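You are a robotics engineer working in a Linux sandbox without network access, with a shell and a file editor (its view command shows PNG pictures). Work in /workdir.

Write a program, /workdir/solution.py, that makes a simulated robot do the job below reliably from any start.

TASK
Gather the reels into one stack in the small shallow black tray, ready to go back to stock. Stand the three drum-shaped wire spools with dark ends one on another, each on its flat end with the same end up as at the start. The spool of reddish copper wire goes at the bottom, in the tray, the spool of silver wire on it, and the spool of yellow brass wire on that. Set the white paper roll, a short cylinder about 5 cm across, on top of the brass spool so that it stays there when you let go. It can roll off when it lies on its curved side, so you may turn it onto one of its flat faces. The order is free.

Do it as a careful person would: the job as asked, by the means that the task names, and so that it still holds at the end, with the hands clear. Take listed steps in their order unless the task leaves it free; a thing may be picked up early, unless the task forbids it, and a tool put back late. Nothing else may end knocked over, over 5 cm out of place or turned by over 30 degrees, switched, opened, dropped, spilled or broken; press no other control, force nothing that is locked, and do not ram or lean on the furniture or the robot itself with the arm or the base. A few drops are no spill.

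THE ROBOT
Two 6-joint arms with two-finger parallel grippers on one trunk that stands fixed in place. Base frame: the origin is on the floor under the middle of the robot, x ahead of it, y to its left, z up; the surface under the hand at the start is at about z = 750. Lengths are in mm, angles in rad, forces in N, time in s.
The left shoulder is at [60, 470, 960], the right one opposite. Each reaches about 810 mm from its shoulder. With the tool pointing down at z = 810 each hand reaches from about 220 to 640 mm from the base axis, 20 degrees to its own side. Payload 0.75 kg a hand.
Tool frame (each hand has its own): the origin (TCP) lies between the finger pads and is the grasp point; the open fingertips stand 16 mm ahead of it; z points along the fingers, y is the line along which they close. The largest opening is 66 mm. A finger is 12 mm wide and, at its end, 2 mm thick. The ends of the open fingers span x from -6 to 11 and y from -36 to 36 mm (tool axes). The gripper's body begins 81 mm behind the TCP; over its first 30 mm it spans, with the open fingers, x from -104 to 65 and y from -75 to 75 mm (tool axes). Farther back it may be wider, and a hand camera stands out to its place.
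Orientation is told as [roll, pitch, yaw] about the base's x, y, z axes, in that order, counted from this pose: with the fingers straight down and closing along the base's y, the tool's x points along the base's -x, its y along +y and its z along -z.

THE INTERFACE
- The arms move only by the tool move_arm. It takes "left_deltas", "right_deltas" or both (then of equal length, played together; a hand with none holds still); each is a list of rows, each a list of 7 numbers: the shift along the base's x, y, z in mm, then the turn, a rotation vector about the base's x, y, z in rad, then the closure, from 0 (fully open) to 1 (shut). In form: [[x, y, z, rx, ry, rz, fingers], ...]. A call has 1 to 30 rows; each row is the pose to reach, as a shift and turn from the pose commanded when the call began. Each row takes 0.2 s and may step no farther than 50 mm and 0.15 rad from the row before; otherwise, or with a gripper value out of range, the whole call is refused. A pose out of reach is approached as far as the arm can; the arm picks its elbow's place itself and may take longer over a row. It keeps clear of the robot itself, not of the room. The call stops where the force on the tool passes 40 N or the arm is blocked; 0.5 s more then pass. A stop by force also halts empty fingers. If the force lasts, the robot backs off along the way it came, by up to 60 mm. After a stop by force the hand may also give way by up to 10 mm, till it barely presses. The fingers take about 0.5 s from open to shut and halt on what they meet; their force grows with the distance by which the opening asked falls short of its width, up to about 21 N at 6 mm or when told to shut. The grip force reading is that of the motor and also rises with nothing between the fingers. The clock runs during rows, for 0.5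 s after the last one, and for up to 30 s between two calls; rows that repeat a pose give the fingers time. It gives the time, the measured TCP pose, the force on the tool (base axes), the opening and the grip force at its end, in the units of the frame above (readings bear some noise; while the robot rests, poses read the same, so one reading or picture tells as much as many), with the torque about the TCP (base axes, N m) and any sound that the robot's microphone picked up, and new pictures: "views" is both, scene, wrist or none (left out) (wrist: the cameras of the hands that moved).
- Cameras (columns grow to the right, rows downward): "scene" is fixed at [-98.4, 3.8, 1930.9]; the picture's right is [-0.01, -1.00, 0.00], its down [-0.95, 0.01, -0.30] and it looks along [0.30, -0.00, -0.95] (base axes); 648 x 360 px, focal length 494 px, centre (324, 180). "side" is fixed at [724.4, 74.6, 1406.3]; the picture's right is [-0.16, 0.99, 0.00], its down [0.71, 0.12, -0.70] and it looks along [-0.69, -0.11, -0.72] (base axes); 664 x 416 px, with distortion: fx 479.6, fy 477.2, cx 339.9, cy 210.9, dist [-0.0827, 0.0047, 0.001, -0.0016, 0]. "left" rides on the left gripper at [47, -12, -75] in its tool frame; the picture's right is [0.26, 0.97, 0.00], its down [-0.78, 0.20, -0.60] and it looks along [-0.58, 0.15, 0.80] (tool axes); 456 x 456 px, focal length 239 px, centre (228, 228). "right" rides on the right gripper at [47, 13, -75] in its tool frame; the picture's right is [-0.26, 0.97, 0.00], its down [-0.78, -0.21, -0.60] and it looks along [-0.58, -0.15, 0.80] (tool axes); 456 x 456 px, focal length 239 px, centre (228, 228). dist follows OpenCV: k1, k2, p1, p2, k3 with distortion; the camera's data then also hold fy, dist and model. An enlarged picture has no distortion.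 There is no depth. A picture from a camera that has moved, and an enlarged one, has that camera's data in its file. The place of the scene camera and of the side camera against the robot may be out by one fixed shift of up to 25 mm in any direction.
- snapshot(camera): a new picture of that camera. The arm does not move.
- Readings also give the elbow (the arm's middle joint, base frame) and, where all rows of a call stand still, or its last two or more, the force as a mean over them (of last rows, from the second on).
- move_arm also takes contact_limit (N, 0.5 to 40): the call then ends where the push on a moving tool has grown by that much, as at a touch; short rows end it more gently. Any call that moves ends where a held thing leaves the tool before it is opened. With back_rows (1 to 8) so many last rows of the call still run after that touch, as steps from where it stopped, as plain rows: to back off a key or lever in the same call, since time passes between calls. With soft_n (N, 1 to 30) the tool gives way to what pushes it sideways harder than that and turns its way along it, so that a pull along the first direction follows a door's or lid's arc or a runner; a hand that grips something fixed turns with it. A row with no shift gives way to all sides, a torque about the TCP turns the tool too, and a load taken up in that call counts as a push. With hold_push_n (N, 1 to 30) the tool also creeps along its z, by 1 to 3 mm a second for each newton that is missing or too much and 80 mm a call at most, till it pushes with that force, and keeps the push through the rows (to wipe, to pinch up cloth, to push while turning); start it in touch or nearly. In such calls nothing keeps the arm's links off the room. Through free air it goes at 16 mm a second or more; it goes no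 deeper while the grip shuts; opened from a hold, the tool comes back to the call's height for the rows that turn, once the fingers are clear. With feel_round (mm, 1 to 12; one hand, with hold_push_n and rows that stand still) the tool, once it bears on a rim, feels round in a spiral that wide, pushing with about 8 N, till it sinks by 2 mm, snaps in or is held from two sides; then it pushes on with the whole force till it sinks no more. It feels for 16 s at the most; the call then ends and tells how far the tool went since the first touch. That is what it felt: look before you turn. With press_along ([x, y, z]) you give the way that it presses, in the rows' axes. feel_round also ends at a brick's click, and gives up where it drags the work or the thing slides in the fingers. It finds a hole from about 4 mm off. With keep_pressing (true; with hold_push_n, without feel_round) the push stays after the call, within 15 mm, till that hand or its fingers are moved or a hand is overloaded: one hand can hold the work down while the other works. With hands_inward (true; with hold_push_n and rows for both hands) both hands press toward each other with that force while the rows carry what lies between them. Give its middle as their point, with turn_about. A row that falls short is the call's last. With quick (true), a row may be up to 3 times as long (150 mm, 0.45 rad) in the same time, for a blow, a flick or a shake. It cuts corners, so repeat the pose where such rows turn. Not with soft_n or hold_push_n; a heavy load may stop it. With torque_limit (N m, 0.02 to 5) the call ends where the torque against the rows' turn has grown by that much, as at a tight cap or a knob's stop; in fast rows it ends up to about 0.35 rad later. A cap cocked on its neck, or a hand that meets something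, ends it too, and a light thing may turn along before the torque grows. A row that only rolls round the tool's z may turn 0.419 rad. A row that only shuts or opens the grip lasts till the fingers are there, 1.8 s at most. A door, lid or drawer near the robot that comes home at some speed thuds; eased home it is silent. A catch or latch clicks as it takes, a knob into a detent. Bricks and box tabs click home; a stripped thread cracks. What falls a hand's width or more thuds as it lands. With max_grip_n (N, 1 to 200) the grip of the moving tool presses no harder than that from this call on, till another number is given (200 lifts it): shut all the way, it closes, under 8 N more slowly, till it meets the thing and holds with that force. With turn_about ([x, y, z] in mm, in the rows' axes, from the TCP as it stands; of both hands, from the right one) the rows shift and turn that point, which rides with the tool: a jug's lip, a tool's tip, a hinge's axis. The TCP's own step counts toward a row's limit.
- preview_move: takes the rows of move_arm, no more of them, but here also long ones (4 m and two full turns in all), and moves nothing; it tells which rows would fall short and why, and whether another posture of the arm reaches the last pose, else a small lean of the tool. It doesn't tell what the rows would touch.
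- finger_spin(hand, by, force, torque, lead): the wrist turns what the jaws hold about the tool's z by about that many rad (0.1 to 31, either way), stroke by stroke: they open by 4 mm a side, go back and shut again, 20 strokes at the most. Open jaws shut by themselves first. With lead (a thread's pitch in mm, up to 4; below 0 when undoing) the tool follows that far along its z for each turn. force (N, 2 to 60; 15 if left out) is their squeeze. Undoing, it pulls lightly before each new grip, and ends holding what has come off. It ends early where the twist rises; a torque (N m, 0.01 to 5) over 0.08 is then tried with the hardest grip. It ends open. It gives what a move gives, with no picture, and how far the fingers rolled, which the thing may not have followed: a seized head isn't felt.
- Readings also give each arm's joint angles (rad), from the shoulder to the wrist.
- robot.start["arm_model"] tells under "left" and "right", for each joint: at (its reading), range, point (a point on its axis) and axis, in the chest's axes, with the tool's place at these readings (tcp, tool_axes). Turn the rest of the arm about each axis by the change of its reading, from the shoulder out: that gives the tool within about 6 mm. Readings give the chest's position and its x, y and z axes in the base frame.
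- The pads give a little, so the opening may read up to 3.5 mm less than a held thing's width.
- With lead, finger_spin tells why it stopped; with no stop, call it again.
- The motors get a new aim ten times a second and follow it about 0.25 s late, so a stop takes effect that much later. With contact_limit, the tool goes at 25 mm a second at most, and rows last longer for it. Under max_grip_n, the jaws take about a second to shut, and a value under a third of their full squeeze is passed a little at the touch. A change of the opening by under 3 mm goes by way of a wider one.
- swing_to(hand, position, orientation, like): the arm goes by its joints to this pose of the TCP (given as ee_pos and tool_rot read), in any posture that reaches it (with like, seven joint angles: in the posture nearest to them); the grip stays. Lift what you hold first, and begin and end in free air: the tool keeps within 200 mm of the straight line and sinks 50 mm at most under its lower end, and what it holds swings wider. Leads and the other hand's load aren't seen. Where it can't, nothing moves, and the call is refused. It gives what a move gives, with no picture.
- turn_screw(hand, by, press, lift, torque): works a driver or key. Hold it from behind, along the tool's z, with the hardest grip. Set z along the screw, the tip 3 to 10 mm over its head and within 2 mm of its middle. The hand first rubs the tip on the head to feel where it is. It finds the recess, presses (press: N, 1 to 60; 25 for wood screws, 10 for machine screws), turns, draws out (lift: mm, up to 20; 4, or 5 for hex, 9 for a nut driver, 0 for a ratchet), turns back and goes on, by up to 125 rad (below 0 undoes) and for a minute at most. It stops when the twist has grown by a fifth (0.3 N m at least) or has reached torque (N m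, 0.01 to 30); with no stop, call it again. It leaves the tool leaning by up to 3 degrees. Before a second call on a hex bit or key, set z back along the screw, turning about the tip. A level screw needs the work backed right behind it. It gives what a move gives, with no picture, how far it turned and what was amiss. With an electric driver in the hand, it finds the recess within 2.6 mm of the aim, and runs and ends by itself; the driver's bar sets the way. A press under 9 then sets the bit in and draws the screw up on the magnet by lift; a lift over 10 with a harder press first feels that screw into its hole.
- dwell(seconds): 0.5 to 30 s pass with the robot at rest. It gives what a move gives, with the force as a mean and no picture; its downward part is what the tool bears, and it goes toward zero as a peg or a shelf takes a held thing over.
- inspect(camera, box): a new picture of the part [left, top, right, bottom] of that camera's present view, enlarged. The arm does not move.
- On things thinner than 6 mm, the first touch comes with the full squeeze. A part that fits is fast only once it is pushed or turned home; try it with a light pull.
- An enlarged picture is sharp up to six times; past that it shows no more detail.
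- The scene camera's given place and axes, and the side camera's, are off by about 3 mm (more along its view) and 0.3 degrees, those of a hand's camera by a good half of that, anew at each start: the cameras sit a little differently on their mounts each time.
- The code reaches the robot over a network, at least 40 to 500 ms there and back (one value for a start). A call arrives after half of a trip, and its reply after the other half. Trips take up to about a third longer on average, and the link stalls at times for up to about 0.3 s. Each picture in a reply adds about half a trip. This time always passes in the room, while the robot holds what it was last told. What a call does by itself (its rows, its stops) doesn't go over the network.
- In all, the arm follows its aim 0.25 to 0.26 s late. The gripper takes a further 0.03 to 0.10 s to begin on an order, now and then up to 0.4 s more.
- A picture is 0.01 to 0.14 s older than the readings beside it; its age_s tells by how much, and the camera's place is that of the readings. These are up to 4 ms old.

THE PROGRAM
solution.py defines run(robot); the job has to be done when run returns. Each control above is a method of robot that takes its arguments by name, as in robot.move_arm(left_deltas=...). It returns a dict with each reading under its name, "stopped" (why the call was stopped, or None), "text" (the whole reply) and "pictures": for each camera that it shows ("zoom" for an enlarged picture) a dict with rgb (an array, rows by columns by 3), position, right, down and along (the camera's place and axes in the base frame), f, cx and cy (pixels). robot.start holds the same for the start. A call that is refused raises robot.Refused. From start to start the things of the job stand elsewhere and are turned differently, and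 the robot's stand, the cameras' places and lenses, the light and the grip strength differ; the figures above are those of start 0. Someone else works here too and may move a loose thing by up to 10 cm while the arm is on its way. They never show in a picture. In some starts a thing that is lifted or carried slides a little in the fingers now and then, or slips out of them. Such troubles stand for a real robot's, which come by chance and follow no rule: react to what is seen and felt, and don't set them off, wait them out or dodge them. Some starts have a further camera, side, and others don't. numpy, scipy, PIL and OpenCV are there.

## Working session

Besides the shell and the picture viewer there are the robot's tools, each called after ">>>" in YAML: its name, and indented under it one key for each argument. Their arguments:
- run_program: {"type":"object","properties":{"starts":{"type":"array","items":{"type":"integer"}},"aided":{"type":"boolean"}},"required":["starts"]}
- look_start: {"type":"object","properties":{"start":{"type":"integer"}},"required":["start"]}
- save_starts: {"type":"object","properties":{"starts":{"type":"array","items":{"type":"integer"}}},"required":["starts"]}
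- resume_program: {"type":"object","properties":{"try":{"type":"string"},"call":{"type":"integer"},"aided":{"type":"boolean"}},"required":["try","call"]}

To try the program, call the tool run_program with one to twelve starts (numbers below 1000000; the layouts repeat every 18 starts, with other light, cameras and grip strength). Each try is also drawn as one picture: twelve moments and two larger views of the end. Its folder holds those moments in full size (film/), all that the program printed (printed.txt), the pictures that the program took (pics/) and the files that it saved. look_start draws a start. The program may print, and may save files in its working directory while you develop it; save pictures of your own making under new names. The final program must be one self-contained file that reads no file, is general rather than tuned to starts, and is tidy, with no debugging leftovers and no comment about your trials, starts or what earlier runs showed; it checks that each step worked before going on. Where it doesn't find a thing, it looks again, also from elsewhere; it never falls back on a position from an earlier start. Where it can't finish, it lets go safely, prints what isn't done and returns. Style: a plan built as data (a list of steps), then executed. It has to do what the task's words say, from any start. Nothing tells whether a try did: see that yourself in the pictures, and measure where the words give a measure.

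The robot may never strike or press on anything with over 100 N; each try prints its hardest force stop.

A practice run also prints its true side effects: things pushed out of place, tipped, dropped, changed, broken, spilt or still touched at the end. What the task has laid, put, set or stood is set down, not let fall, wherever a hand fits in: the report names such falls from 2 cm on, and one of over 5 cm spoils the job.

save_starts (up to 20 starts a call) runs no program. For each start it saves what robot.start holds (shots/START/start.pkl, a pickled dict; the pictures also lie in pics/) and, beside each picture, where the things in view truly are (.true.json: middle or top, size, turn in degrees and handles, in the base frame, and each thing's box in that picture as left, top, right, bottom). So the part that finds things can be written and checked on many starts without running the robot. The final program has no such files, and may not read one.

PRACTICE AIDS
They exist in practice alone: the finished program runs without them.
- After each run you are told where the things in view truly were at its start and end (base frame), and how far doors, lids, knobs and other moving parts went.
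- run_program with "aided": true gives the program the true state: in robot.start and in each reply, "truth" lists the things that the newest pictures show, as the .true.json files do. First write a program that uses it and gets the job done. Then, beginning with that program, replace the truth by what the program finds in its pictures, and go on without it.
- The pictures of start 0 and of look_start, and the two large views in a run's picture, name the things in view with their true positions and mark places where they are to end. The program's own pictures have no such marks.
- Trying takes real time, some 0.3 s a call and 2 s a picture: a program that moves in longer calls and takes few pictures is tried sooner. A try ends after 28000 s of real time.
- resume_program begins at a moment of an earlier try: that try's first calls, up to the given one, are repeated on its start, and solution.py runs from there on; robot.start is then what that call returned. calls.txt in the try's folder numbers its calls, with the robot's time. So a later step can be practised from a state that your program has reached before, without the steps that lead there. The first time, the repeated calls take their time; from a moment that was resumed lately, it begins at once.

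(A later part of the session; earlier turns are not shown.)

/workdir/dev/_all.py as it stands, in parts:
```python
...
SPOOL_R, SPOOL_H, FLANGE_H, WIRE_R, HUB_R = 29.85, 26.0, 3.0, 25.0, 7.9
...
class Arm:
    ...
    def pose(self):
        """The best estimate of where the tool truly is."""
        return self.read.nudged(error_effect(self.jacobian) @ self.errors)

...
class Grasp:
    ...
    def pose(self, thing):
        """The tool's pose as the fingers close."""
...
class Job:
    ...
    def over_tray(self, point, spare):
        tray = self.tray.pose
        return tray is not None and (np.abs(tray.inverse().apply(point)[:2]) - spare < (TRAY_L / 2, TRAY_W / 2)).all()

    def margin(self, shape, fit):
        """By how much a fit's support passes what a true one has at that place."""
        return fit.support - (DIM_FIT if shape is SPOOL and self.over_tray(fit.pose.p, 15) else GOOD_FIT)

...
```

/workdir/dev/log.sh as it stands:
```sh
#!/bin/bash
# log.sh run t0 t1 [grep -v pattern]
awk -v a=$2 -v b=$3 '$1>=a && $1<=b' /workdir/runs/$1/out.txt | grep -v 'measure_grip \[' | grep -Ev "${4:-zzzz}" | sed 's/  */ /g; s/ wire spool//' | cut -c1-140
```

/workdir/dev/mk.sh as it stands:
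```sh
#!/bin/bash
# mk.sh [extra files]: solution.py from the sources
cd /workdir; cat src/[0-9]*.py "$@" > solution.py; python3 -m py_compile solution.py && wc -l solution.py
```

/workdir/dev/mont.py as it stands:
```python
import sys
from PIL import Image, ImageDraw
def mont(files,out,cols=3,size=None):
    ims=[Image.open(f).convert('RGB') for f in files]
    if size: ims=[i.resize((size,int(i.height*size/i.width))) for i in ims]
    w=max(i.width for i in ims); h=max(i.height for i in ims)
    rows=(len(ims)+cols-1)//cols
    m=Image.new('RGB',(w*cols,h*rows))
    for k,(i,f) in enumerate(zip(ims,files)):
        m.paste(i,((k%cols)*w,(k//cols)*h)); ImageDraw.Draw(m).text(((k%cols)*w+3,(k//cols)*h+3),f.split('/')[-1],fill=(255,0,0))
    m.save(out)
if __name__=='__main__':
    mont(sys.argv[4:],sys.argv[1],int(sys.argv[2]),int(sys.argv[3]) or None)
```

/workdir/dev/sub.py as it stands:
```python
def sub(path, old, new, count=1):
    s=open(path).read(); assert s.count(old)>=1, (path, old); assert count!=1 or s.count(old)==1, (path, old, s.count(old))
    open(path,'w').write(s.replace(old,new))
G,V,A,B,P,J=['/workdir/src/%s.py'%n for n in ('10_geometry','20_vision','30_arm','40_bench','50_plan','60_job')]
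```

>>> run_program:
  starts: [41,42,43,44]
  aided: true

```text
start 41: the program ran to its end; ended at 1004 s after 611 calls; force stops 0; side effects: wire spool was dropped, not set down; wire spool was dropped, not set down; picture: runs/013_start41/film.png
truly, at the start (base frame, mm): copper wire spool middle [337.0, -15.0, 763.0], turned -55.0 degrees; black tray top [454.0, -120.0, 754.0], turned 92.0 degrees; silver wire spool middle [313.0, -156.0, 763.0], turned 63.0 degrees; brass wire spool middle [372.0, 96.0, 763.0], turned 24.0 degrees; tag roll middle [455.0, -296.0, 775.0], turned -69.0 degrees; coin middle [522.0, -12.0, 751.0], turned -90.0 degrees; malachite wrapped pendant middle [520.0, 215.0, 754.0], turned -90.0 degrees; black tray middle [454.0, -120.0, 758.0], turned 92.0 degrees; coin middle [548.0, -35.0, 751.0], turned -20.0 degrees; coin middle [576.0, -8.0, 751.0], turned 50.0 degrees; rubber stamp middle [635.0, 5.0, 789.0], turned 0.0 degrees; box lid middle [595.0, 265.0, 797.0], turned -90.0 degrees; bench scale tare button middle [549.0, -195.0, 769.0], slid to -0.0 (shut 0.0, open 2.0); gift box middle [595.0, 265.0, 773.0], turned -90.0 degrees; rose quartz wrapped pendant middle [520.0, 330.0, 754.0], turned -90.0 degrees; cash box key middle [541.0, -409.0, 796.0], turned to 0.0 degrees (shut 0.0, open 90.0)
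truly, at the end (base frame, mm): copper wire spool middle [453.0, -119.0, 767.0], turned -117.0 degrees; black tray top [454.0, -120.0, 754.0], turned 92.0 degrees; silver wire spool middle [454.0, -120.0, 793.0], turned 110.0 degrees; brass wire spool middle [400.0, -187.0, 773.0], turned -32.0 degrees; tag roll middle [455.0, -296.0, 775.0], turned -69.0 degrees; cash box key middle [541.0, -409.0, 796.0], turned to 0.0 degrees (shut 0.0, open 90.0); garnet wrapped pendant middle [526.0, 359.0, 754.0], turned -90.0 degrees; rose quartz wrapped pendant middle [520.0, 330.0, 754.0], turned -90.0 degrees; turquoise wrapped pendant middle [522.0, 477.0, 754.0], turned -90.0 degrees; water jug middle [610.0, 415.0, 822.0], turned 110.0 degrees; lid of the cash box middle [612.0, -405.0, 828.0], turned to -0.0 degrees (shut 0.0, open 100.0); jewellery brush middle [540.0, 560.0, 767.0], turned -90.0 degrees; malachite wrapped pendant middle [520.0, 215.0, 754.0], turned -90.0 degrees; box lid middle [595.0, 265.0, 797.0], turned -90.0 degrees; cash box middle [608.0, -405.0, 777.0], turned -90.0 degrees; gift box middle [595.0, 265.0, 773.0], turned -90.0 degrees
truly, parts that move: bench scale tare button slides from 0 (shut) to 2 (open) mm: -0 at the start, -0 to -0 on the way, -0 at the end; cash box key turns from 0 (shut) to 90 (open) degrees: 0 at the start, 0 to 0 on the way, 0 at the end; lid of the cash box turns from 0 (shut) to 100 (open) degrees: -0 at the start, -0 to -0 on the way, -0 at the end; turntable switch turns from -12 (shut) to 12 (open) degrees: -12 at the start, -12 to -12 on the way, -12 at the end
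While trying to stand the copper spool on the tray: the copper spool is not where it was.
While trying to stand the copper spool on the tray: the copper spool left the fingers.
While trying to stand the silver spool on the copper spool: the silver spool left the fingers.
While trying to stand the brass spool on the silver spool: the brass spool left the fingers.
While trying to find the tray, the spools and the roll: can't find the brass spool.
While trying to find the tray, the spools and the roll: can't find the brass spool.
While trying to find the tray, the spools and the roll: can't find the brass spool.
While trying to find the tray, the spools and the roll: can't find the brass spool.
Not done: find the tray, the spools and the roll; see that the stack stands; stand the brass spool on the silver spool; stand the roll on the brass spool.

start 42: the program ran to its end; ended at 411 s after 205 calls; force stops 0; side effects: none; picture: runs/013_start42/film.png
truly, at the start (base frame, mm): copper wire spool middle [306.0, 214.0, 763.0], turned 35.0 degrees; black tray top [425.0, 24.0, 754.0], turned 152.0 degrees; silver wire spool middle [285.0, -37.0, 763.0], turned -174.0 degrees; brass wire spool middle [406.0, 237.0, 763.0], turned 163.0 degrees; tag roll middle [473.0, -113.0, 775.0], turned -107.0 degrees; black tray middle [425.0, 24.0, 758.0], turned 152.0 degrees; box lid middle [595.0, 365.0, 797.0], turned -90.0 degrees; malachite wrapped pendant middle [520.0, 315.0, 754.0], turned -90.0 degrees; rose quartz wrapped pendant middle [520.0, 430.0, 754.0], turned -90.0 degrees; garnet wrapped pendant middle [526.0, 459.0, 754.0], turned -90.0 degrees; gift box middle [595.0, 365.0, 773.0], turned -90.0 degrees; water jug middle [610.0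, 515.0, 822.0], turned 110.0 degrees; bench scale tare button middle [549.0, -95.0, 769.0], slid to -0.0 (shut 0.0, open 2.0); coin middle [522.0, 88.0, 751.0], turned -90.0 degrees; coin middle [548.0, 65.0, 751.0], turned -20.0 degrees; turquoise wrapped pendant middle [522.0, 577.0, 754.0], turned -90.0 degrees
truly, at the end (base frame, mm): copper wire spool middle [424.0, 31.0, 767.0], turned 46.0 degrees; black tray top [425.0, 24.0, 754.0], turned 152.0 degrees; silver wire spool middle [424.0, 29.0, 793.0], turned -167.0 degrees; brass wire spool middle [419.0, 38.0, 819.0], turned 111.0 degrees; tag roll middle [421.0, 36.0, 852.0], turned 78.0 degrees; cash box key middle [541.0, -309.0, 796.0], turned to 0.0 degrees (shut 0.0, open 90.0); rose quartz wrapped pendant middle [520.0, 430.0, 754.0], turned -90.0 degrees; garnet wrapped pendant middle [526.0, 459.0, 754.0], turned -90.0 degrees; malachite wrapped pendant middle [520.0, 315.0, 754.0], turned -90.0 degrees; box lid middle [595.0, 365.0, 797.0], turned -90.0 degrees; lid of the cash box middle [612.0, -305.0, 828.0], turned to -0.0 degrees (shut 0.0, open 100.0); water jug middle [610.0, 515.0, 822.0], turned 110.0 degrees; gift box middle [595.0, 365.0, 773.0], turned -90.0 degrees; cash box middle [608.0, -305.0, 777.0], turned -90.0 degrees; jewellery brush middle [540.0, 660.0, 767.0], turned -90.0 degrees
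truly, parts that move: bench scale tare button slides from 0 (shut) to 2 (open) mm: -0 at the start, -0 to -0 on the way, -0 at the end; cash box key turns from 0 (shut) to 90 (open) degrees: 0 at the start, 0 to 0 on the way, 0 at the end; lid of the cash box turns from 0 (shut) to 100 (open) degrees: -0 at the start, -0 to -0 on the way, -0 at the end; turntable switch turns from -12 (shut) to 12 (open) degrees: -12 at the start, -12 to -12 on the way, -12 at the end
While trying to stand the copper spool on the tray: the copper spool left the fingers.
While trying to stand the silver spool on the copper spool: the silver spool is not where it was.
While trying to stand the silver spool on the copper spool: the silver spool left the fingers.
While trying to stand the brass spool on the silver spool: the brass spool left the fingers.
While trying to stand the roll on the brass spool: the roll left the fingers.
The stack stands in the tray.

start 43: the program ran to its end; ended at 375 s after 197 calls; force stops 0; side effects: none; picture: runs/013_start43/film.png
truly, at the start (base frame, mm): copper wire spool middle [248.0, 127.0, 763.0], turned -31.0 degrees; black tray top [376.0, 86.0, 754.0], turned 115.0 degrees; silver wire spool middle [227.0, -81.0, 763.0], turned 53.0 degrees; brass wire spool middle [357.0, 235.0, 763.0], turned -158.0 degrees; tag roll middle [424.0, -48.0, 775.0], turned -122.0 degrees; malachite wrapped pendant middle [470.0, 315.0, 754.0], turned -90.0 degrees; box lid middle [545.0, 365.0, 797.0], turned -90.0 degrees; black tray middle [376.0, 86.0, 758.0], turned 115.0 degrees; gift box middle [545.0, 365.0, 773.0], turned -90.0 degrees; rose quartz wrapped pendant middle [470.0, 430.0, 754.0], turned -90.0 degrees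; coin middle [472.0, 88.0, 751.0], turned -90.0 degrees; bench scale tare button middle [499.0, -95.0, 769.0], slid to -0.0 (shut 0.0, open 2.0); garnet wrapped pendant middle [476.0, 459.0, 754.0], turned -90.0 degrees; coin middle [526.0, 92.0, 751.0], turned 50.0 degrees; coin middle [498.0, 65.0, 751.0], turned -20.0 degrees; order card middle [605.0, 215.0, 751.0], turned -90.0 degrees
truly, at the end (base frame, mm): copper wire spool middle [373.0, 87.0, 767.0], turned -142.0 degrees; black tray top [376.0, 86.0, 754.0], turned 115.0 degrees; silver wire spool middle [373.0, 86.0, 793.0], turned 32.0 degrees; brass wire spool middle [373.0, 86.0, 819.0], turned -169.0 degrees; tag roll middle [373.0, 86.0, 852.0], turned 156.0 degrees; cash box key middle [491.0, -309.0, 796.0], turned to 0.0 degrees (shut 0.0, open 90.0); rose quartz wrapped pendant middle [470.0, 430.0, 754.0], turned -90.0 degrees; garnet wrapped pendant middle [476.0, 459.0, 754.0], turned -90.0 degrees; malachite wrapped pendant middle [470.0, 315.0, 754.0], turned -90.0 degrees; box lid middle [545.0, 365.0, 797.0], turned -90.0 degrees; lid of the cash box middle [562.0, -305.0, 828.0], turned to -0.0 degrees (shut 0.0, open 100.0); water jug middle [560.0, 515.0, 822.0], turned 110.0 degrees; gift box middle [545.0, 365.0, 773.0], turned -90.0 degrees; cash box middle [558.0, -305.0, 777.0], turned -90.0 degrees; jewellery brush middle [490.0, 660.0, 767.0], turned -90.0 degrees; black tray middle [376.0, 86.0, 758.0], turned 115.0 degrees
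truly, parts that move: bench scale tare button slides from 0 (shut) to 2 (open) mm: -0 at the start, -0 to -0 on the way, -0 at the end; lid of the cash box turns from 0 (shut) to 100 (open) degrees: -0 at the start, -0 to -0 on the way, -0 at the end; cash box key turns from 0 (shut) to 90 (open) degrees: 0 at the start, 0 to 0 on the way, 0 at the end; turntable switch turns from -12 (shut) to 12 (open) degrees: -12 at the start, -12 to -12 on the way, -12 at the end
While trying to stand the copper spool on the tray: the copper spool is not where it was.
While trying to stand the copper spool on the tray: the copper spool left the fingers.
While trying to stand the silver spool on the copper spool: the silver spool left the fingers.
While trying to stand the brass spool on the silver spool: the brass spool left the fingers.
While trying to stand the roll on the brass spool: the roll left the fingers.
The stack stands in the tray.

start 44: the program ran to its end; ended at 158 s after 78 calls; force stops 0; side effects: wire spool tipped; picture: runs/013_start44/film.png
truly, at the start (base frame, mm): copper wire spool middle [252.0, 92.0, 763.0], turned -125.0 degrees; black tray top [378.0, -16.0, 754.0], turned -107.0 degrees; silver wire spool middle [241.0, -140.0, 763.0], turned 63.0 degrees; brass wire spool middle [340.0, 110.0, 763.0], turned -90.0 degrees; tag roll middle [386.0, -252.0, 775.0], turned -173.0 degrees; malachite wrapped pendant middle [470.0, 215.0, 754.0], turned -90.0 degrees; box lid middle [545.0, 265.0, 797.0], turned -90.0 degrees; black tray middle [378.0, -16.0, 758.0], turned -107.0 degrees; coin middle [472.0, -12.0, 751.0], turned -90.0 degrees; gift box middle [545.0, 265.0, 773.0], turned -90.0 degrees; coin middle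 [526.0, -8.0, 751.0], turned 50.0 degrees; rose quartz wrapped pendant middle [470.0, 330.0, 754.0], turned -90.0 degrees; coin middle [498.0, -35.0, 751.0], turned -20.0 degrees; rubber stamp middle [585.0, 5.0, 789.0], turned 0.0 degrees; order card middle [605.0, 115.0, 751.0], turned -90.0 degrees; bench scale tare button middle [499.0, -195.0, 769.0], slid to -0.0 (shut 0.0, open 2.0)
truly, at the end (base frame, mm): copper wire spool middle [364.0, -15.0, 784.0], turned 73.0 degrees; black tray top [378.0, -16.0, 754.0], turned -107.0 degrees; silver wire spool middle [241.0, -140.0, 763.0], turned 63.0 degrees; brass wire spool middle [340.0, 110.0, 763.0], turned -90.0 degrees; tag roll middle [386.0, -252.0, 775.0], turned -173.0 degrees; cash box key middle [491.0, -409.0, 796.0], turned to 0.0 degrees (shut 0.0, open 90.0); garnet wrapped pendant middle [476.0, 359.0, 754.0], turned -90.0 degrees; rose quartz wrapped pendant middle [470.0, 330.0, 754.0], turned -90.0 degrees; turquoise wrapped pendant middle [472.0, 477.0, 754.0], turned -90.0 degrees; lid of the cash box middle [562.0, -405.0, 828.0], turned to -0.0 degrees (shut 0.0, open 100.0); water jug middle [560.0, 415.0, 822.0], turned 110.0 degrees; jewellery brush middle [490.0, 560.0, 767.0], turned -90.0 degrees; box lid middle [545.0, 265.0, 797.0], turned -90.0 degrees; malachite wrapped pendant middle [470.0, 215.0, 754.0], turned -90.0 degrees; cash box middle [558.0, -405.0, 777.0], turned -90.0 degrees; gift box middle [545.0, 265.0, 773.0], turned -90.0 degrees
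truly, parts that move: bench scale tare button slides from 0 (shut) to 2 (open) mm: -0 at the start, -0 to -0 on the way, -0 at the end; cash box key turns from 0 (shut) to 90 (open) degrees: 0 at the start, 0 to 0 on the way, 0 at the end; lid of the cash box turns from 0 (shut) to 100 (open) degrees: -0 at the start, -0 to -0 on the way, -0 at the end; turntable switch turns from -12 (shut) to 12 (open) degrees: -12 at the start, -12 to -12 on the way, -12 at the end
While trying to stand the copper spool on the tray: the copper spool left the fingers.
While trying to stand the copper spool on the tray: no arm can take the copper spool to the tray.
While trying to stand the copper spool on the tray: no arm can take the copper spool to the tray.
While trying to stand the copper spool on the tray: no arm can take the copper spool to the tray.
While trying to stand the copper spool on the tray: no arm can take the copper spool to the tray.
Not done: stand the copper spool on the tray; stand the silver spool on the copper spool; stand the brass spool on the silver spool; stand the roll on the brass spool.
```

```bash
cd /workdir; grep -n "FORCED\|PRINT" runs/013_start41/out.txt | head; t=$(grep FORCED runs/013_start41/out.txt | tail -1 | awk '{print $1}'); dev/log.sh 013_start41 $t $((t+110)) | head -60; echo; dev/log.sh 013_start44 60 160 | tail -32
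```

```text
33:   43 PRINT While trying to stand the copper spool on the tray: the copper spool is not where it was.
60:   74 FORCED DROP outlook copper spool [460 -117 819]
65:   78 PRINT While trying to stand the copper spool on the tray: the copper spool left the fingers.
102:  118 FORCED DROP outlook silver spool [468 -192 852]
107:  123 PRINT While trying to stand the silver spool on the copper spool: the silver spool left the fingers.
195:  237 FORCED DROP outlook brass spool [418 -185 848]
200:  241 PRINT While trying to stand the brass spool on the silver spool: the brass spool left the fingers.
284:  429 PRINT While trying to find the tray, the spools and the roll: can't find the brass spool.
363:  622 PRINT While trying to find the tray, the spools and the roll: can't find the brass spool.
439:  804 PRINT While trying to find the tray, the spools and the roll: can't find the brass spool.
 237 TRUTH brass [410.0, -186.0, 847.0] -29.0 0
 237 travel r to [422 -188 863] off [-0.9 2.7 -2.0] 0.5deg gap 56.9
 237 v060 fit_held Spool sup 0.80 seen 0.76 d [-0.1 0.0 0.0] [0.0 -0.1 -0.0] sd [3.9 1.0 4.0]
 237 v061 measure Tray sup 0.83 seen 0.17 d [0.3 1.2 -0.9] [0.2 0.3 -0.5] sd [5.1 5.9 5.0]
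 237 v062 measure Spool sup 0.63 seen 1.00 d [0.8 -0.0 -0.0] [0.0 -0.1 -0.2] sd [2.3 2.1 2.3]
 237 FORCED DROP outlook brass spool [418 -185 848]
 239 TRUTH brass [400.0, -187.0, 773.0] -32.0 22
 239 set_fingers gap 66.1 grip 0.0 at [421.0 -187.1 861.0]
 241 set_fingers gap 0.0 grip 25.6 at [420.8 -187.5 861.1]
 241 lose_load right
 241 PRINT While trying to stand the brass spool on the silver spool: the brass spool left the fingers.
 241 free_hands 
 243 set_fingers gap 66.1 grip 0.1 at [420.8 -187.6 861.2]
 245 creep r off [-0.2 0.1 2.3] (tool y 0.1) 1.8deg
 251 travel r to [315 -267 980] off [1.7 3.2 1.9] 0.6deg gap 66.1
 251 v063 fit_resting Spool sup 0.66 seen 0.65 d [6.6 7.1 3.4] [-0.2 0.0 16.7] sd [10.0 10.0 6.0]
 251 v064 fit_resting Spool sup 0.63 seen 1.00 d [-0.2 1.0 -2.2] [-0.1 6.4 3.7] sd [10.0 10.0 6.0]
 251 v065 fit_resting Spool sup 0.23 seen 1.00 d [-0.6 -3.6 0.6] [-0.0 -2.0 -1.1] sd [10.0 10.0 6.0]
 251 examine [560 -292 783]
 258 travel r to [484 -397 895] off [-2.2 1.7 0.4] 0.3deg gap 66.1
 258 v066 fit_resting Spool sup 0.40 seen 1.00 d [0.9 2.8 0.6] [0.1 0.2 -5.5] sd [10.0 10.0 6.0]
 265 travel r to [450 -223 895] off [0.3 -1.5 0.1] 0.4deg gap 66.1
 265 v067 fit_resting Spool sup 0.18 seen 0.99 d [1.9 -1.4 -2.6] [0.1 -0.6 1.6] sd [10.0 10.0 6.0]
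 265 examine [407 -186 774]
 270 travel r to [306 -268 895] off [1.6 0.7 1.8] 0.2deg gap 66.1
 270 v068 fit_resting Spool sup 0.62 seen 1.00 d [-0.7 -1.0 3.7] [0.5 -7.1 1.3] sd [10.0 10.0 6.0]
 275 travel r to [409 -316 895] off [-2.2 2.1 -0.5] 0.2deg gap 66.1
 275 v069 fit_resting Spool sup 0.63 seen 1.00 d [-1.3 1.9 -2.3] [-0.3 6.8 3.1] sd [10.0 10.0 6.0]
 283 travel r to [280 -158 895] off [0.3 -0.9 -1.2] 0.4deg gap 66.1
 283 v070 fit_resting Spool sup 0.63 seen 0.99 d [0.9 -0.3 -2.4] [-0.1 6.7 2.2] sd [10.0 10.0 6.0]
 288 v071 fit_resting Spool sup 0.49 seen 0.58 d [-1.6 8.6 2.7] [-0.0 -3.0 -0.3] sd [10.0 10.0 6.0]
 288 v072 fit_resting Spool sup 0.51 seen 0.58 d [-1.9 5.3 2.0] [-0.0 -2.8 -0.3] sd [10.0 10.0 6.0]
 288 v073 fit_resting Spool sup 0.78 seen 1.00 d [-0.4 -0.9 -1.4] [-0.1 6.5 2.1] sd [10.0 10.0 6.0]
 288 examine [409 -188 774]
 295 travel r to [308 -270 895] off [-0.6 0.2 -0.6] 0.1deg gap 66.1
 295 v074 fit_resting Spool sup 0.63 seen 1.00 d [-1.8 -0.7 3.8] [0.4 -7.1 1.2] sd [10.0 10.0 6.0]
 300 travel r to [410 -318 895] off [-1.4 -0.4 1.1] 0.3deg gap 66.1
 300 v075 fit_resting Spool sup 0.63 seen 1.00 d [0.3 2.5 -1.8] [-0.1 6.9 2.7] sd [10.0 10.0 6.0]
 308 travel r to [282 -160 895] off [0.4 -2.2 -1.7] 0.3deg gap 66.1
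 308 v076 fit_resting Spool sup 0.63 seen 1.00 d [2.2 0.1 -2.4] [-0.1 6.9 2.5] sd [10.0 10.0 6.0]
 316 travel l to [177 379 980] off [2.0 -0.2 1.2] 0.5deg gap 66.1
 316 v077 calibrate Finger sup 0.92 seen 1.00 d [0.6 0.5 1.5] [0.1 0.0 -0.1] sd [1.2 1.2 1.2]
 322 travel l to [214 212 980] off [-1.9 1.6 0.7] 0.3deg gap 66.1
 322 v078 fit_resting Spool sup 0.35 seen 0.28 d [-0.8 1.5 0.2] [0.5 0.1 -5.0] sd [10.0 10.0 6.0]
 322 v079 fit_resting Spool sup 0.35 seen 0.29 d [-0.7 -3.8 -0.3] [-0.4 1.3 -0.0] sd [10.0 10.0 6.0]
 322 v080 fit_resting Spool sup 0.30 seen 0.42 d [-0.8 -0.2 -2.2] [-0.3 1.3 -0.3] sd [10.0 10.0 6.0]
 322 v081 fit_resting Spool sup 0.36 seen 0.28 d [-2.4 3.1 4.4] [-0.9 -0.2 0.0] sd [10.0 10.0 6.0]
 322 v082 fit_resting Spool sup 0.36 seen 0.28 d [-1.3 -0.5 -0.8] [-0.2 -0.1 -0.0] sd [10.0 10.0 6.0]
 330 travel l to [233 21 980] off [-2.0 -0.9 7.8] 0.6deg gap 66.1
 330 v083 fit_resting Spool sup 0.73 seen 1.00 d [-9.2 10.1 11.1] [0.0 6.5 1.3] sd [10.0 10.0 6.0]
 330 examine [413 -186 787]
 342 travel r to [312 -268 895] off [-0.5 -1.6 -3.4] 0.7deg gap 66.1
 342 v084 fit_resting Spool sup 0.62 seen 1.00 d [-1.0 -0.7 3.5] [0.5 -7.0 1.2] sd [10.0 10.0 6.0]
 347 travel r to [414 -316 895] off [-2.6 0.5 -0.5] 0.3deg gap 66.1
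 347 v085 fit_resting Spool sup 0.64 seen 0.99 d [-1.0 2.4 -1.9] [-0.1 6.9 2.7] sd [10.0 10.0 6.0]

 92 v020 calibrate Finger sup 0.93 seen 1.00 d [-3.1 -0.3 1.9] [0.0 0.0 -0.0] sd [1.2 1.2 1.2]
 92 v021 fit_resting Spool sup 0.30 seen 0.99 d [-1.4 -4.3 -5.4] [0.4 -0.1 -0.1] sd [10.0 10.0 6.0]
 99 v022 fit_resting Spool sup 0.64 seen 1.00 d [0.6 0.4 0.0] [0.0 0.0 -1.5] sd [10.0 10.0 6.0]
 99 v023 fit_resting Spool sup 0.36 seen 0.69 d [-3.7 -0.2 -2.5] [1.3 0.0 0.0] sd [10.0 10.0 6.0]
 99 v024 fit_resting Spool sup 0.32 seen 0.95 d [-0.7 0.7 0.6] [0.4 -1.3 -7.3] sd [10.0 10.0 6.0]
 99 v025 fit_resting Spool sup 0.31 seen 0.97 d [-3.1 -3.2 2.5] [-1.3 0.8 -6.3] sd [10.0 10.0 6.0]
 99 v026 fit_resting Spool sup 0.32 seen 1.00 d [-2.2 0.4 -2.6] [1.2 -1.0 1.8] sd [10.0 10.0 6.0]
 99 v027 fit_resting Spool sup 0.39 seen 0.66 d [-0.3 -0.4 -1.5] [1.2 -0.0 -0.1] sd [10.0 10.0 6.0]
 99 examine [369 -6 784]
 110 travel r to [371 -136 895] off [-0.1 -2.0 3.2] 0.2deg gap 66.0
 110 v028 fit_resting Spool sup 0.47 seen 1.00 d [3.0 4.1 3.7] [0.1 0.4 -2.0] sd [10.0 10.0 6.0]
 116 travel r to [240 -17 895] off [1.0 -1.6 -0.1] 0.5deg gap 66.0
 116 v029 fit_resting Spool sup 0.66 seen 0.99 d [-8.0 -2.3 4.5] [0.1 0.2 -17.0] sd [10.0 10.0 6.0]
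 116 check_pile 
 124 travel r to [422 -149 874] off [0.3 0.6 0.4] 0.2deg gap 66.0
 124 v030 measure Tray sup 0.89 seen 0.80 d [-3.0 0.5 -1.6] [-0.1 0.3 0.5] sd [12.8 10.6 6.0]
 124 hand_over copper spool tray
 124 PRINT While trying to stand the copper spool on the tray: no arm can take the copper spool to the tray.
 124 free_hands 
 131 set_fingers gap 66.0 grip 0.0 at [422.9 -150.3 873.1]
 133 creep r off [-0.6 -1.2 0.6] (tool y 0.9) 1.7deg
 135 hand_over copper spool tray
 135 PRINT While trying to stand the copper spool on the tray: no arm can take the copper spool to the tray.
 135 free_hands 
 135 hand_over copper spool tray
 135 PRINT While trying to stand the copper spool on the tray: no arm can take the copper spool to the tray.
 135 free_hands 
 135 hand_over copper spool tray
 135 PRINT While trying to stand the copper spool on the tray: no arm can take the copper spool to the tray.
 135 free_hands 
 158 PRINT Not done: stand the copper spool on the tray; stand the silver spool on the copper spool; stand the brass spool on the silver spo
 158 real 166 s
```

```bash
cd /workdir; python3 dev/mont.py view/a.png 3 400 runs/013_start41/v068.jpg runs/013_start41/v069.jpg runs/013_start41/v070.jpg runs/013_start44/v028.jpg runs/013_start44/v029.jpg runs/013_start44/v030.jpg
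```

```text
(no output)
```

View /workdir/view/a.png

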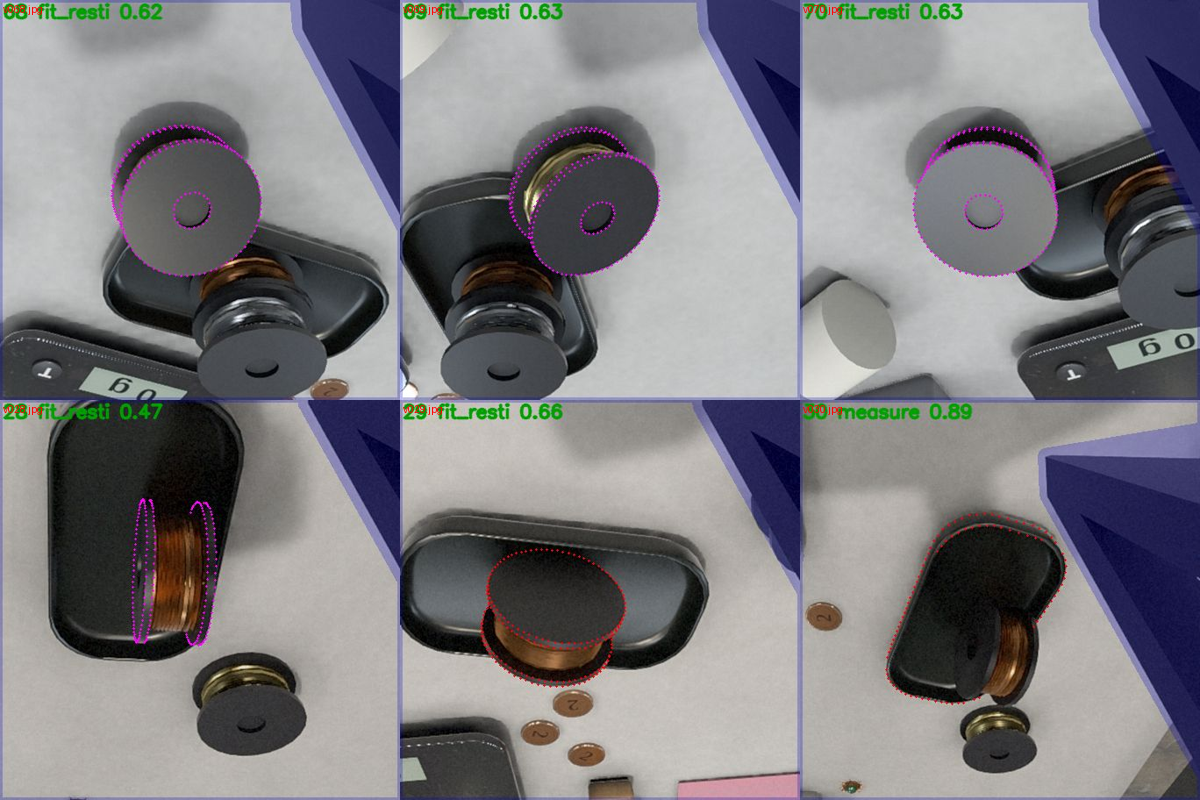

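```bash
cd /workdir; python3 - <<'E'
exec(open('dev/sub.py').read())
sub(J,"self.over_tray(fit.pose.p, 15)","self.over_tray(fit.pose.p, SPOOL_R)")
E
sed -i "s/^_SEED = .*/_SEED = 0; _MODES = ['route', 'outlook', 'outlook', 'over']/" dev/drop.py; dev/mk.sh dev/hook.py dev/drop.py
```

```text
1718 solution.py
```

>>> run_program:
  starts: [41,45,46,47,48,49]
  aided: true

```text
start 41: the program ran to its end; ended at 371 s after 227 calls; force stops 0; side effects: none; picture: runs/014_start41/film.png
truly, at the start (base frame, mm): copper wire spool middle [337.0, -15.0, 763.0], turned -55.0 degrees; black tray top [454.0, -120.0, 754.0], turned 92.0 degrees; silver wire spool middle [313.0, -156.0, 763.0], turned 63.0 degrees; brass wire spool middle [372.0, 96.0, 763.0], turned 24.0 degrees; tag roll middle [455.0, -296.0, 775.0], turned -69.0 degrees; coin middle [522.0, -12.0, 751.0], turned -90.0 degrees; malachite wrapped pendant middle [520.0, 215.0, 754.0], turned -90.0 degrees; black tray middle [454.0, -120.0, 758.0], turned 92.0 degrees; coin middle [548.0, -35.0, 751.0], turned -20.0 degrees; coin middle [576.0, -8.0, 751.0], turned 50.0 degrees; rubber stamp middle [635.0, 5.0, 789.0], turned 0.0 degrees; box lid middle [595.0, 265.0, 797.0], turned -90.0 degrees; bench scale tare button middle [549.0, -195.0, 769.0], slid to -0.0 (shut 0.0, open 2.0); gift box middle [595.0, 265.0, 773.0], turned -90.0 degrees; rose quartz wrapped pendant middle [520.0, 330.0, 754.0], turned -90.0 degrees; cash box key middle [541.0, -409.0, 796.0], turned to 0.0 degrees (shut 0.0, open 90.0)
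truly, at the end (base frame, mm): copper wire spool middle [449.0, -123.0, 767.0], turned -89.0 degrees; black tray top [454.0, -120.0, 754.0], turned 92.0 degrees; silver wire spool middle [449.0, -121.0, 793.0], turned 93.0 degrees; brass wire spool middle [449.0, -123.0, 819.0], turned -24.0 degrees; tag roll middle [449.0, -124.0, 852.0], turned 24.0 degrees; cash box key middle [541.0, -409.0, 796.0], turned to 0.0 degrees (shut 0.0, open 90.0); garnet wrapped pendant middle [526.0, 359.0, 754.0], turned -90.0 degrees; rose quartz wrapped pendant middle [520.0, 330.0, 754.0], turned -90.0 degrees; turquoise wrapped pendant middle [522.0, 477.0, 754.0], turned -90.0 degrees; lid of the cash box middle [612.0, -405.0, 828.0], turned to -0.0 degrees (shut 0.0, open 100.0); water jug middle [610.0, 415.0, 822.0], turned 110.0 degrees; jewellery brush middle [540.0, 560.0, 767.0], turned -90.0 degrees; malachite wrapped pendant middle [520.0, 215.0, 754.0], turned -90.0 degrees; box lid middle [595.0, 265.0, 797.0], turned -90.0 degrees; cash box middle [608.0, -405.0, 777.0], turned -90.0 degrees; bench scale tare button middle [549.0, -195.0, 769.0], slid to -0.0 (shut 0.0, open 2.0)
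truly, parts that move: bench scale tare button slides from 0 (shut) to 2 (open) mm: -0 at the start, -0 to -0 on the way, -0 at the end; cash box key turns from 0 (shut) to 90 (open) degrees: 0 at the start, 0 to 0 on the way, 0 at the end; lid of the cash box turns from 0 (shut) to 100 (open) degrees: -0 at the start, -0 to -0 on the way, -0 at the end; turntable switch turns from -12 (shut) to 12 (open) degrees: -12 at the start, -12 to -12 on the way, -12 at the end
While trying to stand the copper spool on the tray: the copper spool left the fingers.
While trying to stand the silver spool on the copper spool: the silver spool is not where it was.
While trying to stand the silver spool on the copper spool: the silver spool left the fingers.
While trying to stand the brass spool on the silver spool: the brass spool left the fingers.
While trying to stand the roll on the brass spool: the roll left the fingers.
The stack stands in the tray.

start 45: the program ran to its end; ended at 401 s after 223 calls; force stops 0; side effects: wire spool was dropped, not set down; picture: runs/014_start45/film.png
truly, at the start (base frame, mm): copper wire spool middle [233.0, 89.0, 763.0], turned 2.0 degrees; black tray top [391.0, 33.0, 754.0], turned -73.0 degrees; silver wire spool middle [222.0, -124.0, 763.0], turned -41.0 degrees; brass wire spool middle [294.0, 175.0, 763.0], turned 152.0 degrees; tag roll middle [235.0, -262.0, 775.0], turned -31.0 degrees; black tray middle [391.0, 33.0, 758.0], turned -73.0 degrees; bench scale tare button middle [499.0, -195.0, 769.0], slid to -0.0 (shut 0.0, open 2.0); malachite wrapped pendant middle [470.0, 215.0, 754.0], turned -90.0 degrees; coin middle [472.0, -12.0, 751.0], turned -90.0 degrees; coin middle [498.0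, -35.0, 751.0], turned -20.0 degrees; box lid middle [545.0, 265.0, 797.0], turned -90.0 degrees; coin middle [526.0, -8.0, 751.0], turned 50.0 degrees; gift box middle [545.0, 265.0, 773.0], turned -90.0 degrees; rose quartz wrapped pendant middle [470.0, 330.0, 754.0], turned -90.0 degrees; bench scale middle [585.0, -140.0, 759.0], turned -90.0 degrees; rubber stamp middle [585.0, 5.0, 789.0], turned 0.0 degrees
truly, at the end (base frame, mm): copper wire spool middle [393.0, 36.0, 767.0], turned -174.0 degrees; black tray top [391.0, 33.0, 754.0], turned -73.0 degrees; silver wire spool middle [394.0, 34.0, 793.0], turned 37.0 degrees; brass wire spool middle [395.0, 35.0, 819.0], turned -177.0 degrees; tag roll middle [396.0, 34.0, 852.0], turned 15.0 degrees; cash box key middle [491.0, -409.0, 796.0], turned to 0.0 degrees (shut 0.0, open 90.0); garnet wrapped pendant middle [476.0, 359.0, 754.0], turned -90.0 degrees; rose quartz wrapped pendant middle [470.0, 330.0, 754.0], turned -90.0 degrees; turquoise wrapped pendant middle [472.0, 477.0, 754.0], turned -90.0 degrees; lid of the cash box middle [562.0, -405.0, 828.0], turned to -0.0 degrees (shut 0.0, open 100.0); water jug middle [560.0, 415.0, 822.0], turned 110.0 degrees; jewellery brush middle [490.0, 560.0, 767.0], turned -90.0 degrees; box lid middle [545.0, 265.0, 797.0], turned -90.0 degrees; malachite wrapped pendant middle [470.0, 215.0, 754.0], turned -90.0 degrees; cash box middle [558.0, -405.0, 777.0], turned -90.0 degrees; gift box middle [545.0, 265.0, 773.0], turned -90.0 degrees
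truly, parts that move: bench scale tare button slides from 0 (shut) to 2 (open) mm: -0 at the start, -0 to -0 on the way, -0 at the end; lid of the cash box turns from 0 (shut) to 100 (open) degrees: -0 at the start, -0 to -0 on the way, -0 at the end; cash box key turns from 0 (shut) to 90 (open) degrees: 0 at the start, 0 to 0 on the way, 0 at the end; turntable switch turns from -12 (shut) to 12 (open) degrees: -12 at the start, -12 to -12 on the way, -12 at the end
While trying to stand the copper spool on the tray: the copper spool left the fingers.
While trying to stand the silver spool on the copper spool: the silver spool left the fingers.
While trying to stand the brass spool on the silver spool: the brass spool left the fingers.
While trying to stand the roll on the brass spool: the roll left the fingers.
The stack stands in the tray.

start 46: the program ran to its end; ended at 121 s after 64 calls; force stops 0; side effects: wire spool tipped; picture: runs/014_start46/film.png
truly, at the start (base frame, mm): copper wire spool middle [324.0, 27.0, 763.0], turned -179.0 degrees; black tray top [448.0, -20.0, 754.0], turned -73.0 degrees; silver wire spool middle [352.0, -226.0, 763.0], turned -157.0 degrees; brass wire spool middle [408.0, 133.0, 763.0], turned 171.0 degrees; tag roll middle [463.0, -216.0, 775.0], turned 96.0 degrees; cash box key middle [541.0, -359.0, 796.0], turned to 0.0 degrees (shut 0.0, open 90.0); bench scale tare button middle [549.0, -145.0, 769.0], slid to -0.0 (shut 0.0, open 2.0); lid of the cash box middle [612.0, -355.0, 828.0], turned to -0.0 degrees (shut 0.0, open 100.0); black tray middle [448.0, -20.0, 758.0], turned -73.0 degrees; cash box middle [608.0, -355.0, 777.0], turned -90.0 degrees; coin middle [522.0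, 38.0, 751.0], turned -90.0 degrees; bench scale middle [635.0, -90.0, 759.0], turned -90.0 degrees; coin middle [548.0, 15.0, 751.0], turned -20.0 degrees; malachite wrapped pendant middle [520.0, 265.0, 754.0], turned -90.0 degrees; coin middle [576.0, 42.0, 751.0], turned 50.0 degrees
truly, at the end (base frame, mm): copper wire spool middle [448.0, -21.0, 784.0], turned 107.0 degrees; black tray top [448.0, -20.0, 754.0], turned -73.0 degrees; silver wire spool middle [352.0, -226.0, 763.0], turned -157.0 degrees; brass wire spool middle [408.0, 133.0, 763.0], turned 171.0 degrees; tag roll middle [463.0, -216.0, 775.0], turned 96.0 degrees; cash box key middle [541.0, -359.0, 796.0], turned to 0.0 degrees (shut 0.0, open 90.0); rose quartz wrapped pendant middle [520.0, 380.0, 754.0], turned -90.0 degrees; garnet wrapped pendant middle [526.0, 409.0, 754.0], turned -90.0 degrees; turquoise wrapped pendant middle [522.0, 527.0, 754.0], turned -90.0 degrees; lid of the cash box middle [612.0, -355.0, 828.0], turned to -0.0 degrees (shut 0.0, open 100.0); malachite wrapped pendant middle [520.0, 265.0, 754.0], turned -90.0 degrees; water jug middle [610.0, 465.0, 822.0], turned 110.0 degrees; box lid middle [595.0, 315.0, 797.0], turned -90.0 degrees; gift box middle [595.0, 315.0, 773.0], turned -90.0 degrees; cash box middle [608.0, -355.0, 777.0], turned -90.0 degrees; jewellery brush middle [540.0, 610.0, 767.0], turned -90.0 degrees
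truly, parts that move: cash box key turns from 0 (shut) to 90 (open) degrees: 0 at the start, 0 to 0 on the way, 0 at the end; bench scale tare button slides from 0 (shut) to 2 (open) mm: -0 at the start, -0 to -0 on the way, -0 at the end; lid of the cash box turns from 0 (shut) to 100 (open) degrees: -0 at the start, -0 to -0 on the way, -0 at the end; turntable switch turns from -12 (shut) to 12 (open) degrees: -12 at the start, -12 to -12 on the way, -12 at the end
While trying to stand the copper spool on the tray: the copper spool left the fingers.
While trying to stand the copper spool on the tray: no arm can take the copper spool to the tray.
While trying to stand the copper spool on the tray: no arm can take the copper spool to the tray.
While trying to stand the copper spool on the tray: no arm can take the copper spool to the tray.
While trying to stand the copper spool on the tray: no arm can take the copper spool to the tray.
Not done: stand the copper spool on the tray; stand the silver spool on the copper spool; stand the brass spool on the silver spool; stand the roll on the brass spool.

start 47: the program ran to its end; ended at 493 s after 246 calls; force stops 0; side effects: none; picture: runs/014_start47/film.png
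truly, at the start (base frame, mm): copper wire spool middle [287.0, 97.0, 763.0], turned 16.0 degrees; black tray top [456.0, 26.0, 754.0], turned -79.0 degrees; silver wire spool middle [386.0, -111.0, 763.0], turned -152.0 degrees; brass wire spool middle [411.0, 225.0, 763.0], turned 90.0 degrees; tag roll middle [465.0, -302.0, 775.0], turned -154.0 degrees; black tray middle [456.0, 26.0, 758.0], turned -79.0 degrees; bench scale tare button middle [549.0, -145.0, 769.0], slid to -0.0 (shut 0.0, open 2.0); malachite wrapped pendant middle [520.0, 265.0, 754.0], turned -90.0 degrees; coin middle [522.0, 38.0, 751.0], turned -90.0 degrees; coin middle [548.0, 15.0, 751.0], turned -20.0 degrees; box lid middle [595.0, 315.0, 797.0], turned -90.0 degrees; cash box key middle [541.0, -359.0, 796.0], turned to 0.0 degrees (shut 0.0, open 90.0); rose quartz wrapped pendant middle [520.0, 380.0, 754.0], turned -90.0 degrees; coin middle [576.0, 42.0, 751.0], turned 50.0 degrees; gift box middle [595.0, 315.0, 773.0], turned -90.0 degrees; bench scale middle [635.0, -90.0, 759.0], turned -90.0 degrees
truly, at the end (base frame, mm): copper wire spool middle [457.0, 31.0, 767.0], turned 28.0 degrees; black tray top [456.0, 26.0, 754.0], turned -79.0 degrees; silver wire spool middle [456.0, 30.0, 793.0], turned -113.0 degrees; brass wire spool middle [455.0, 30.0, 819.0], turned 14.0 degrees; tag roll middle [455.0, 30.0, 852.0], turned -142.0 degrees; cash box key middle [541.0, -359.0, 796.0], turned to 0.0 degrees (shut 0.0, open 90.0); rose quartz wrapped pendant middle [520.0, 380.0, 754.0], turned -90.0 degrees; garnet wrapped pendant middle [526.0, 409.0, 754.0], turned -90.0 degrees; turquoise wrapped pendant middle [522.0, 528.0, 754.0], turned -90.0 degrees;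 lid of the cash box middle [612.0, -355.0, 828.0], turned to -0.0 degrees (shut 0.0, open 100.0); malachite wrapped pendant middle [520.0, 265.0, 754.0], turned -90.0 degrees; water jug middle [610.0, 465.0, 822.0], turned 110.0 degrees; box lid middle [595.0, 315.0, 797.0], turned -90.0 degrees; gift box middle [595.0, 315.0, 773.0], turned -90.0 degrees; cash box middle [608.0, -355.0, 777.0], turned -90.0 degrees; jewellery brush middle [540.0, 610.0, 767.0], turned -90.0 degrees
truly, parts that move: bench scale tare button slides from 0 (shut) to 2 (open) mm: -0 at the start, -0 to -0 on the way, -0 at the end; cash box key turns from 0 (shut) to 90 (open) degrees: 0 at the start, 0 to 0 on the way, 0 at the end; lid of the cash box turns from 0 (shut) to 100 (open) degrees: -0 at the start, -0 to -0 on the way, -0 at the end; pearl drawer slides from 0 (shut) to 90 (open) mm: 0 at the start, 0 to 0 on the way, 0 at the end; agate drawer slides from 0 (shut) to 90 (open) mm: 0 at the start, 0 to 0 on the way, 0 at the end; turntable switch turns from -12 (shut) to 12 (open) degrees: -12 at the start, -12 to -12 on the way, -12 at the end
While trying to stand the copper spool on the tray: the copper spool left the fingers.
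While trying to stand the silver spool on the copper spool: the silver spool left the fingers.
While trying to stand the brass spool on the silver spool: the brass spool left the fingers.
While trying to stand the brass spool on the silver spool: the brass spool sits badly in the fingers.
While trying to stand the roll on the brass spool: the roll left the fingers.
The stack stands in the tray.

start 48: the program ran to its end; ended at 413 s after 243 calls; force stops 0; side effects: none; picture: runs/014_start48/film.png
truly, at the start (base frame, mm): copper wire spool middle [343.0, 11.0, 763.0], turned -105.0 degrees; black tray top [437.0, -63.0, 754.0], turned -90.0 degrees; silver wire spool middle [298.0, -119.0, 763.0], turned 11.0 degrees; brass wire spool middle [379.0, 205.0, 763.0], turned -142.0 degrees; tag roll middle [419.0, -206.0, 775.0], turned -71.0 degrees; black tray middle [437.0, -63.0, 758.0], turned -90.0 degrees; bench scale tare button middle [549.0, -195.0, 769.0], slid to -0.0 (shut 0.0, open 2.0); cash box key middle [541.0, -409.0, 796.0], turned to 0.0 degrees (shut 0.0, open 90.0); coin middle [522.0, -12.0, 751.0], turned -90.0 degrees; coin middle [548.0, -35.0, 751.0], turned -20.0 degrees; bench scale middle [635.0, -140.0, 759.0], turned -90.0 degrees; lid of the cash box middle [612.0, -405.0, 828.0], turned to -0.0 degrees (shut 0.0, open 100.0); coin middle [576.0, -8.0, 751.0], turned 50.0 degrees; malachite wrapped pendant middle [520.0, 215.0, 754.0], turned -90.0 degrees; cash box middle [608.0, -405.0, 777.0], turned -90.0 degrees; rubber stamp middle [635.0, 5.0, 789.0], turned 0.0 degrees
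truly, at the end (base frame, mm): copper wire spool middle [439.0, -60.0, 767.0], turned 114.0 degrees; black tray top [436.0, -61.0, 754.0], turned -95.0 degrees; silver wire spool middle [441.0, -62.0, 793.0], turned 6.0 degrees; brass wire spool middle [441.0, -63.0, 819.0], turned -180.0 degrees; tag roll middle [444.0, -65.0, 852.0], turned -32.0 degrees; cash box key middle [541.0, -409.0, 796.0], turned to 0.0 degrees (shut 0.0, open 90.0); garnet wrapped pendant middle [526.0, 359.0, 754.0], turned -90.0 degrees; rose quartz wrapped pendant middle [520.0, 330.0, 754.0], turned -90.0 degrees; lid of the cash box middle [612.0, -405.0, 828.0], turned to -0.0 degrees (shut 0.0, open 100.0); water jug middle [610.0, 415.0, 822.0], turned 110.0 degrees; malachite wrapped pendant middle [520.0, 215.0, 754.0], turned -90.0 degrees; box lid middle [595.0, 265.0, 797.0], turned -90.0 degrees; cash box middle [608.0, -405.0, 777.0], turned -90.0 degrees; bench scale tare button middle [549.0, -195.0, 769.0], slid to -0.0 (shut 0.0, open 2.0); gift box middle [595.0, 265.0, 773.0], turned -90.0 degrees; black tray middle [436.0, -61.0, 758.0], turned -95.0 degrees
truly, parts that move: bench scale tare button slides from 0 (shut) to 2 (open) mm: -0 at the start, -0 to -0 on the way, -0 at the end; cash box key turns from 0 (shut) to 90 (open) degrees: 0 at the start, 0 to 0 on the way, 0 at the end; lid of the cash box turns from 0 (shut) to 100 (open) degrees: -0 at the start, -0 to -0 on the way, -0 at the end; turntable switch turns from -12 (shut) to 12 (open) degrees: -12 at the start, -12 to -12 on the way, -12 at the end
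While trying to stand the copper spool on the tray: the copper spool left the fingers.
While trying to stand the silver spool on the copper spool: the silver spool left the fingers.
While trying to stand the brass spool on the silver spool: the brass spool left the fingers.
While trying to stand the roll on the brass spool: the roll left the fingers.
The stack stands in the tray.

start 49: the program ran to its end; ended at 491 s after 286 calls; force stops 0; side effects: none; picture: runs/014_start49/film.png
truly, at the start (base frame, mm): copper wire spool middle [322.0, 147.0, 763.0], turned 128.0 degrees; black tray top [412.0, -22.0, 754.0], turned -87.0 degrees; silver wire spool middle [297.0, -74.0, 763.0], turned -49.0 degrees; brass wire spool middle [386.0, 254.0, 763.0], turned -123.0 degrees; tag roll middle [320.0, -266.0, 775.0], turned 10.0 degrees; black tray middle [412.0, -22.0, 758.0], turned -87.0 degrees; malachite wrapped pendant middle [520.0, 265.0, 754.0], turned -90.0 degrees; box lid middle [595.0, 315.0, 797.0], turned -90.0 degrees; rose quartz wrapped pendant middle [520.0, 380.0, 754.0], turned -90.0 degrees; gift box middle [595.0, 315.0, 773.0], turned -90.0 degrees; bench scale tare button middle [549.0, -145.0, 769.0], slid to -0.0 (shut 0.0, open 2.0); garnet wrapped pendant middle [526.0, 409.0, 754.0], turned -90.0 degrees; water jug middle [610.0, 465.0, 822.0], turned 110.0 degrees; coin middle [522.0, 38.0, 751.0], turned -90.0 degrees; coin middle [548.0, 15.0, 751.0], turned -20.0 degrees; coin middle [576.0, 42.0, 751.0], turned 50.0 degrees
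truly, at the end (base frame, mm): copper wire spool middle [415.0, -21.0, 767.0], turned 85.0 degrees; black tray top [414.0, -21.0, 754.0], turned -85.0 degrees; silver wire spool middle [414.0, -22.0, 793.0], turned -9.0 degrees; brass wire spool middle [414.0, -21.0, 819.0], turned -116.0 degrees; tag roll middle [414.0, -20.0, 852.0], turned 44.0 degrees; cash box key middle [541.0, -359.0, 796.0], turned to 0.0 degrees (shut 0.0, open 90.0); rose quartz wrapped pendant middle [520.0, 380.0, 754.0], turned -90.0 degrees; garnet wrapped pendant middle [526.0, 409.0, 754.0], turned -90.0 degrees; turquoise wrapped pendant middle [522.0, 528.0, 754.0], turned -90.0 degrees; lid of the cash box middle [612.0, -355.0, 828.0], turned to -0.0 degrees (shut 0.0, open 100.0); malachite wrapped pendant middle [520.0, 265.0, 754.0], turned -90.0 degrees; water jug middle [610.0, 465.0, 822.0], turned 110.0 degrees; box lid middle [595.0, 315.0, 797.0], turned -90.0 degrees; gift box middle [595.0, 315.0, 773.0], turned -90.0 degrees; cash box middle [608.0, -355.0, 777.0], turned -90.0 degrees; jewellery brush middle [540.0, 610.0, 767.0], turned -90.0 degrees
truly, parts that move: bench scale tare button slides from 0 (shut) to 2 (open) mm: -0 at the start, -0 to -0 on the way, -0 at the end; cash box key turns from 0 (shut) to 90 (open) degrees: 0 at the start, 0 to 0 on the way, 0 at the end; lid of the cash box turns from 0 (shut) to 100 (open) degrees: -0 at the start, -0 to -0 on the way, -0 at the end; turntable switch turns from -12 (shut) to 12 (open) degrees: -12 at the start, -12 to -12 on the way, -12 at the end
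While trying to stand the copper spool on the tray: the copper spool left the fingers.
While trying to stand the copper spool on the tray: the copper spool sits badly in the fingers.
While trying to stand the silver spool on the copper spool: the silver spool left the fingers.
While trying to stand the brass spool on the silver spool: the brass spool left the fingers.
While trying to stand the roll on the brass spool: the roll left the fingers.
The stack stands in the tray.
```

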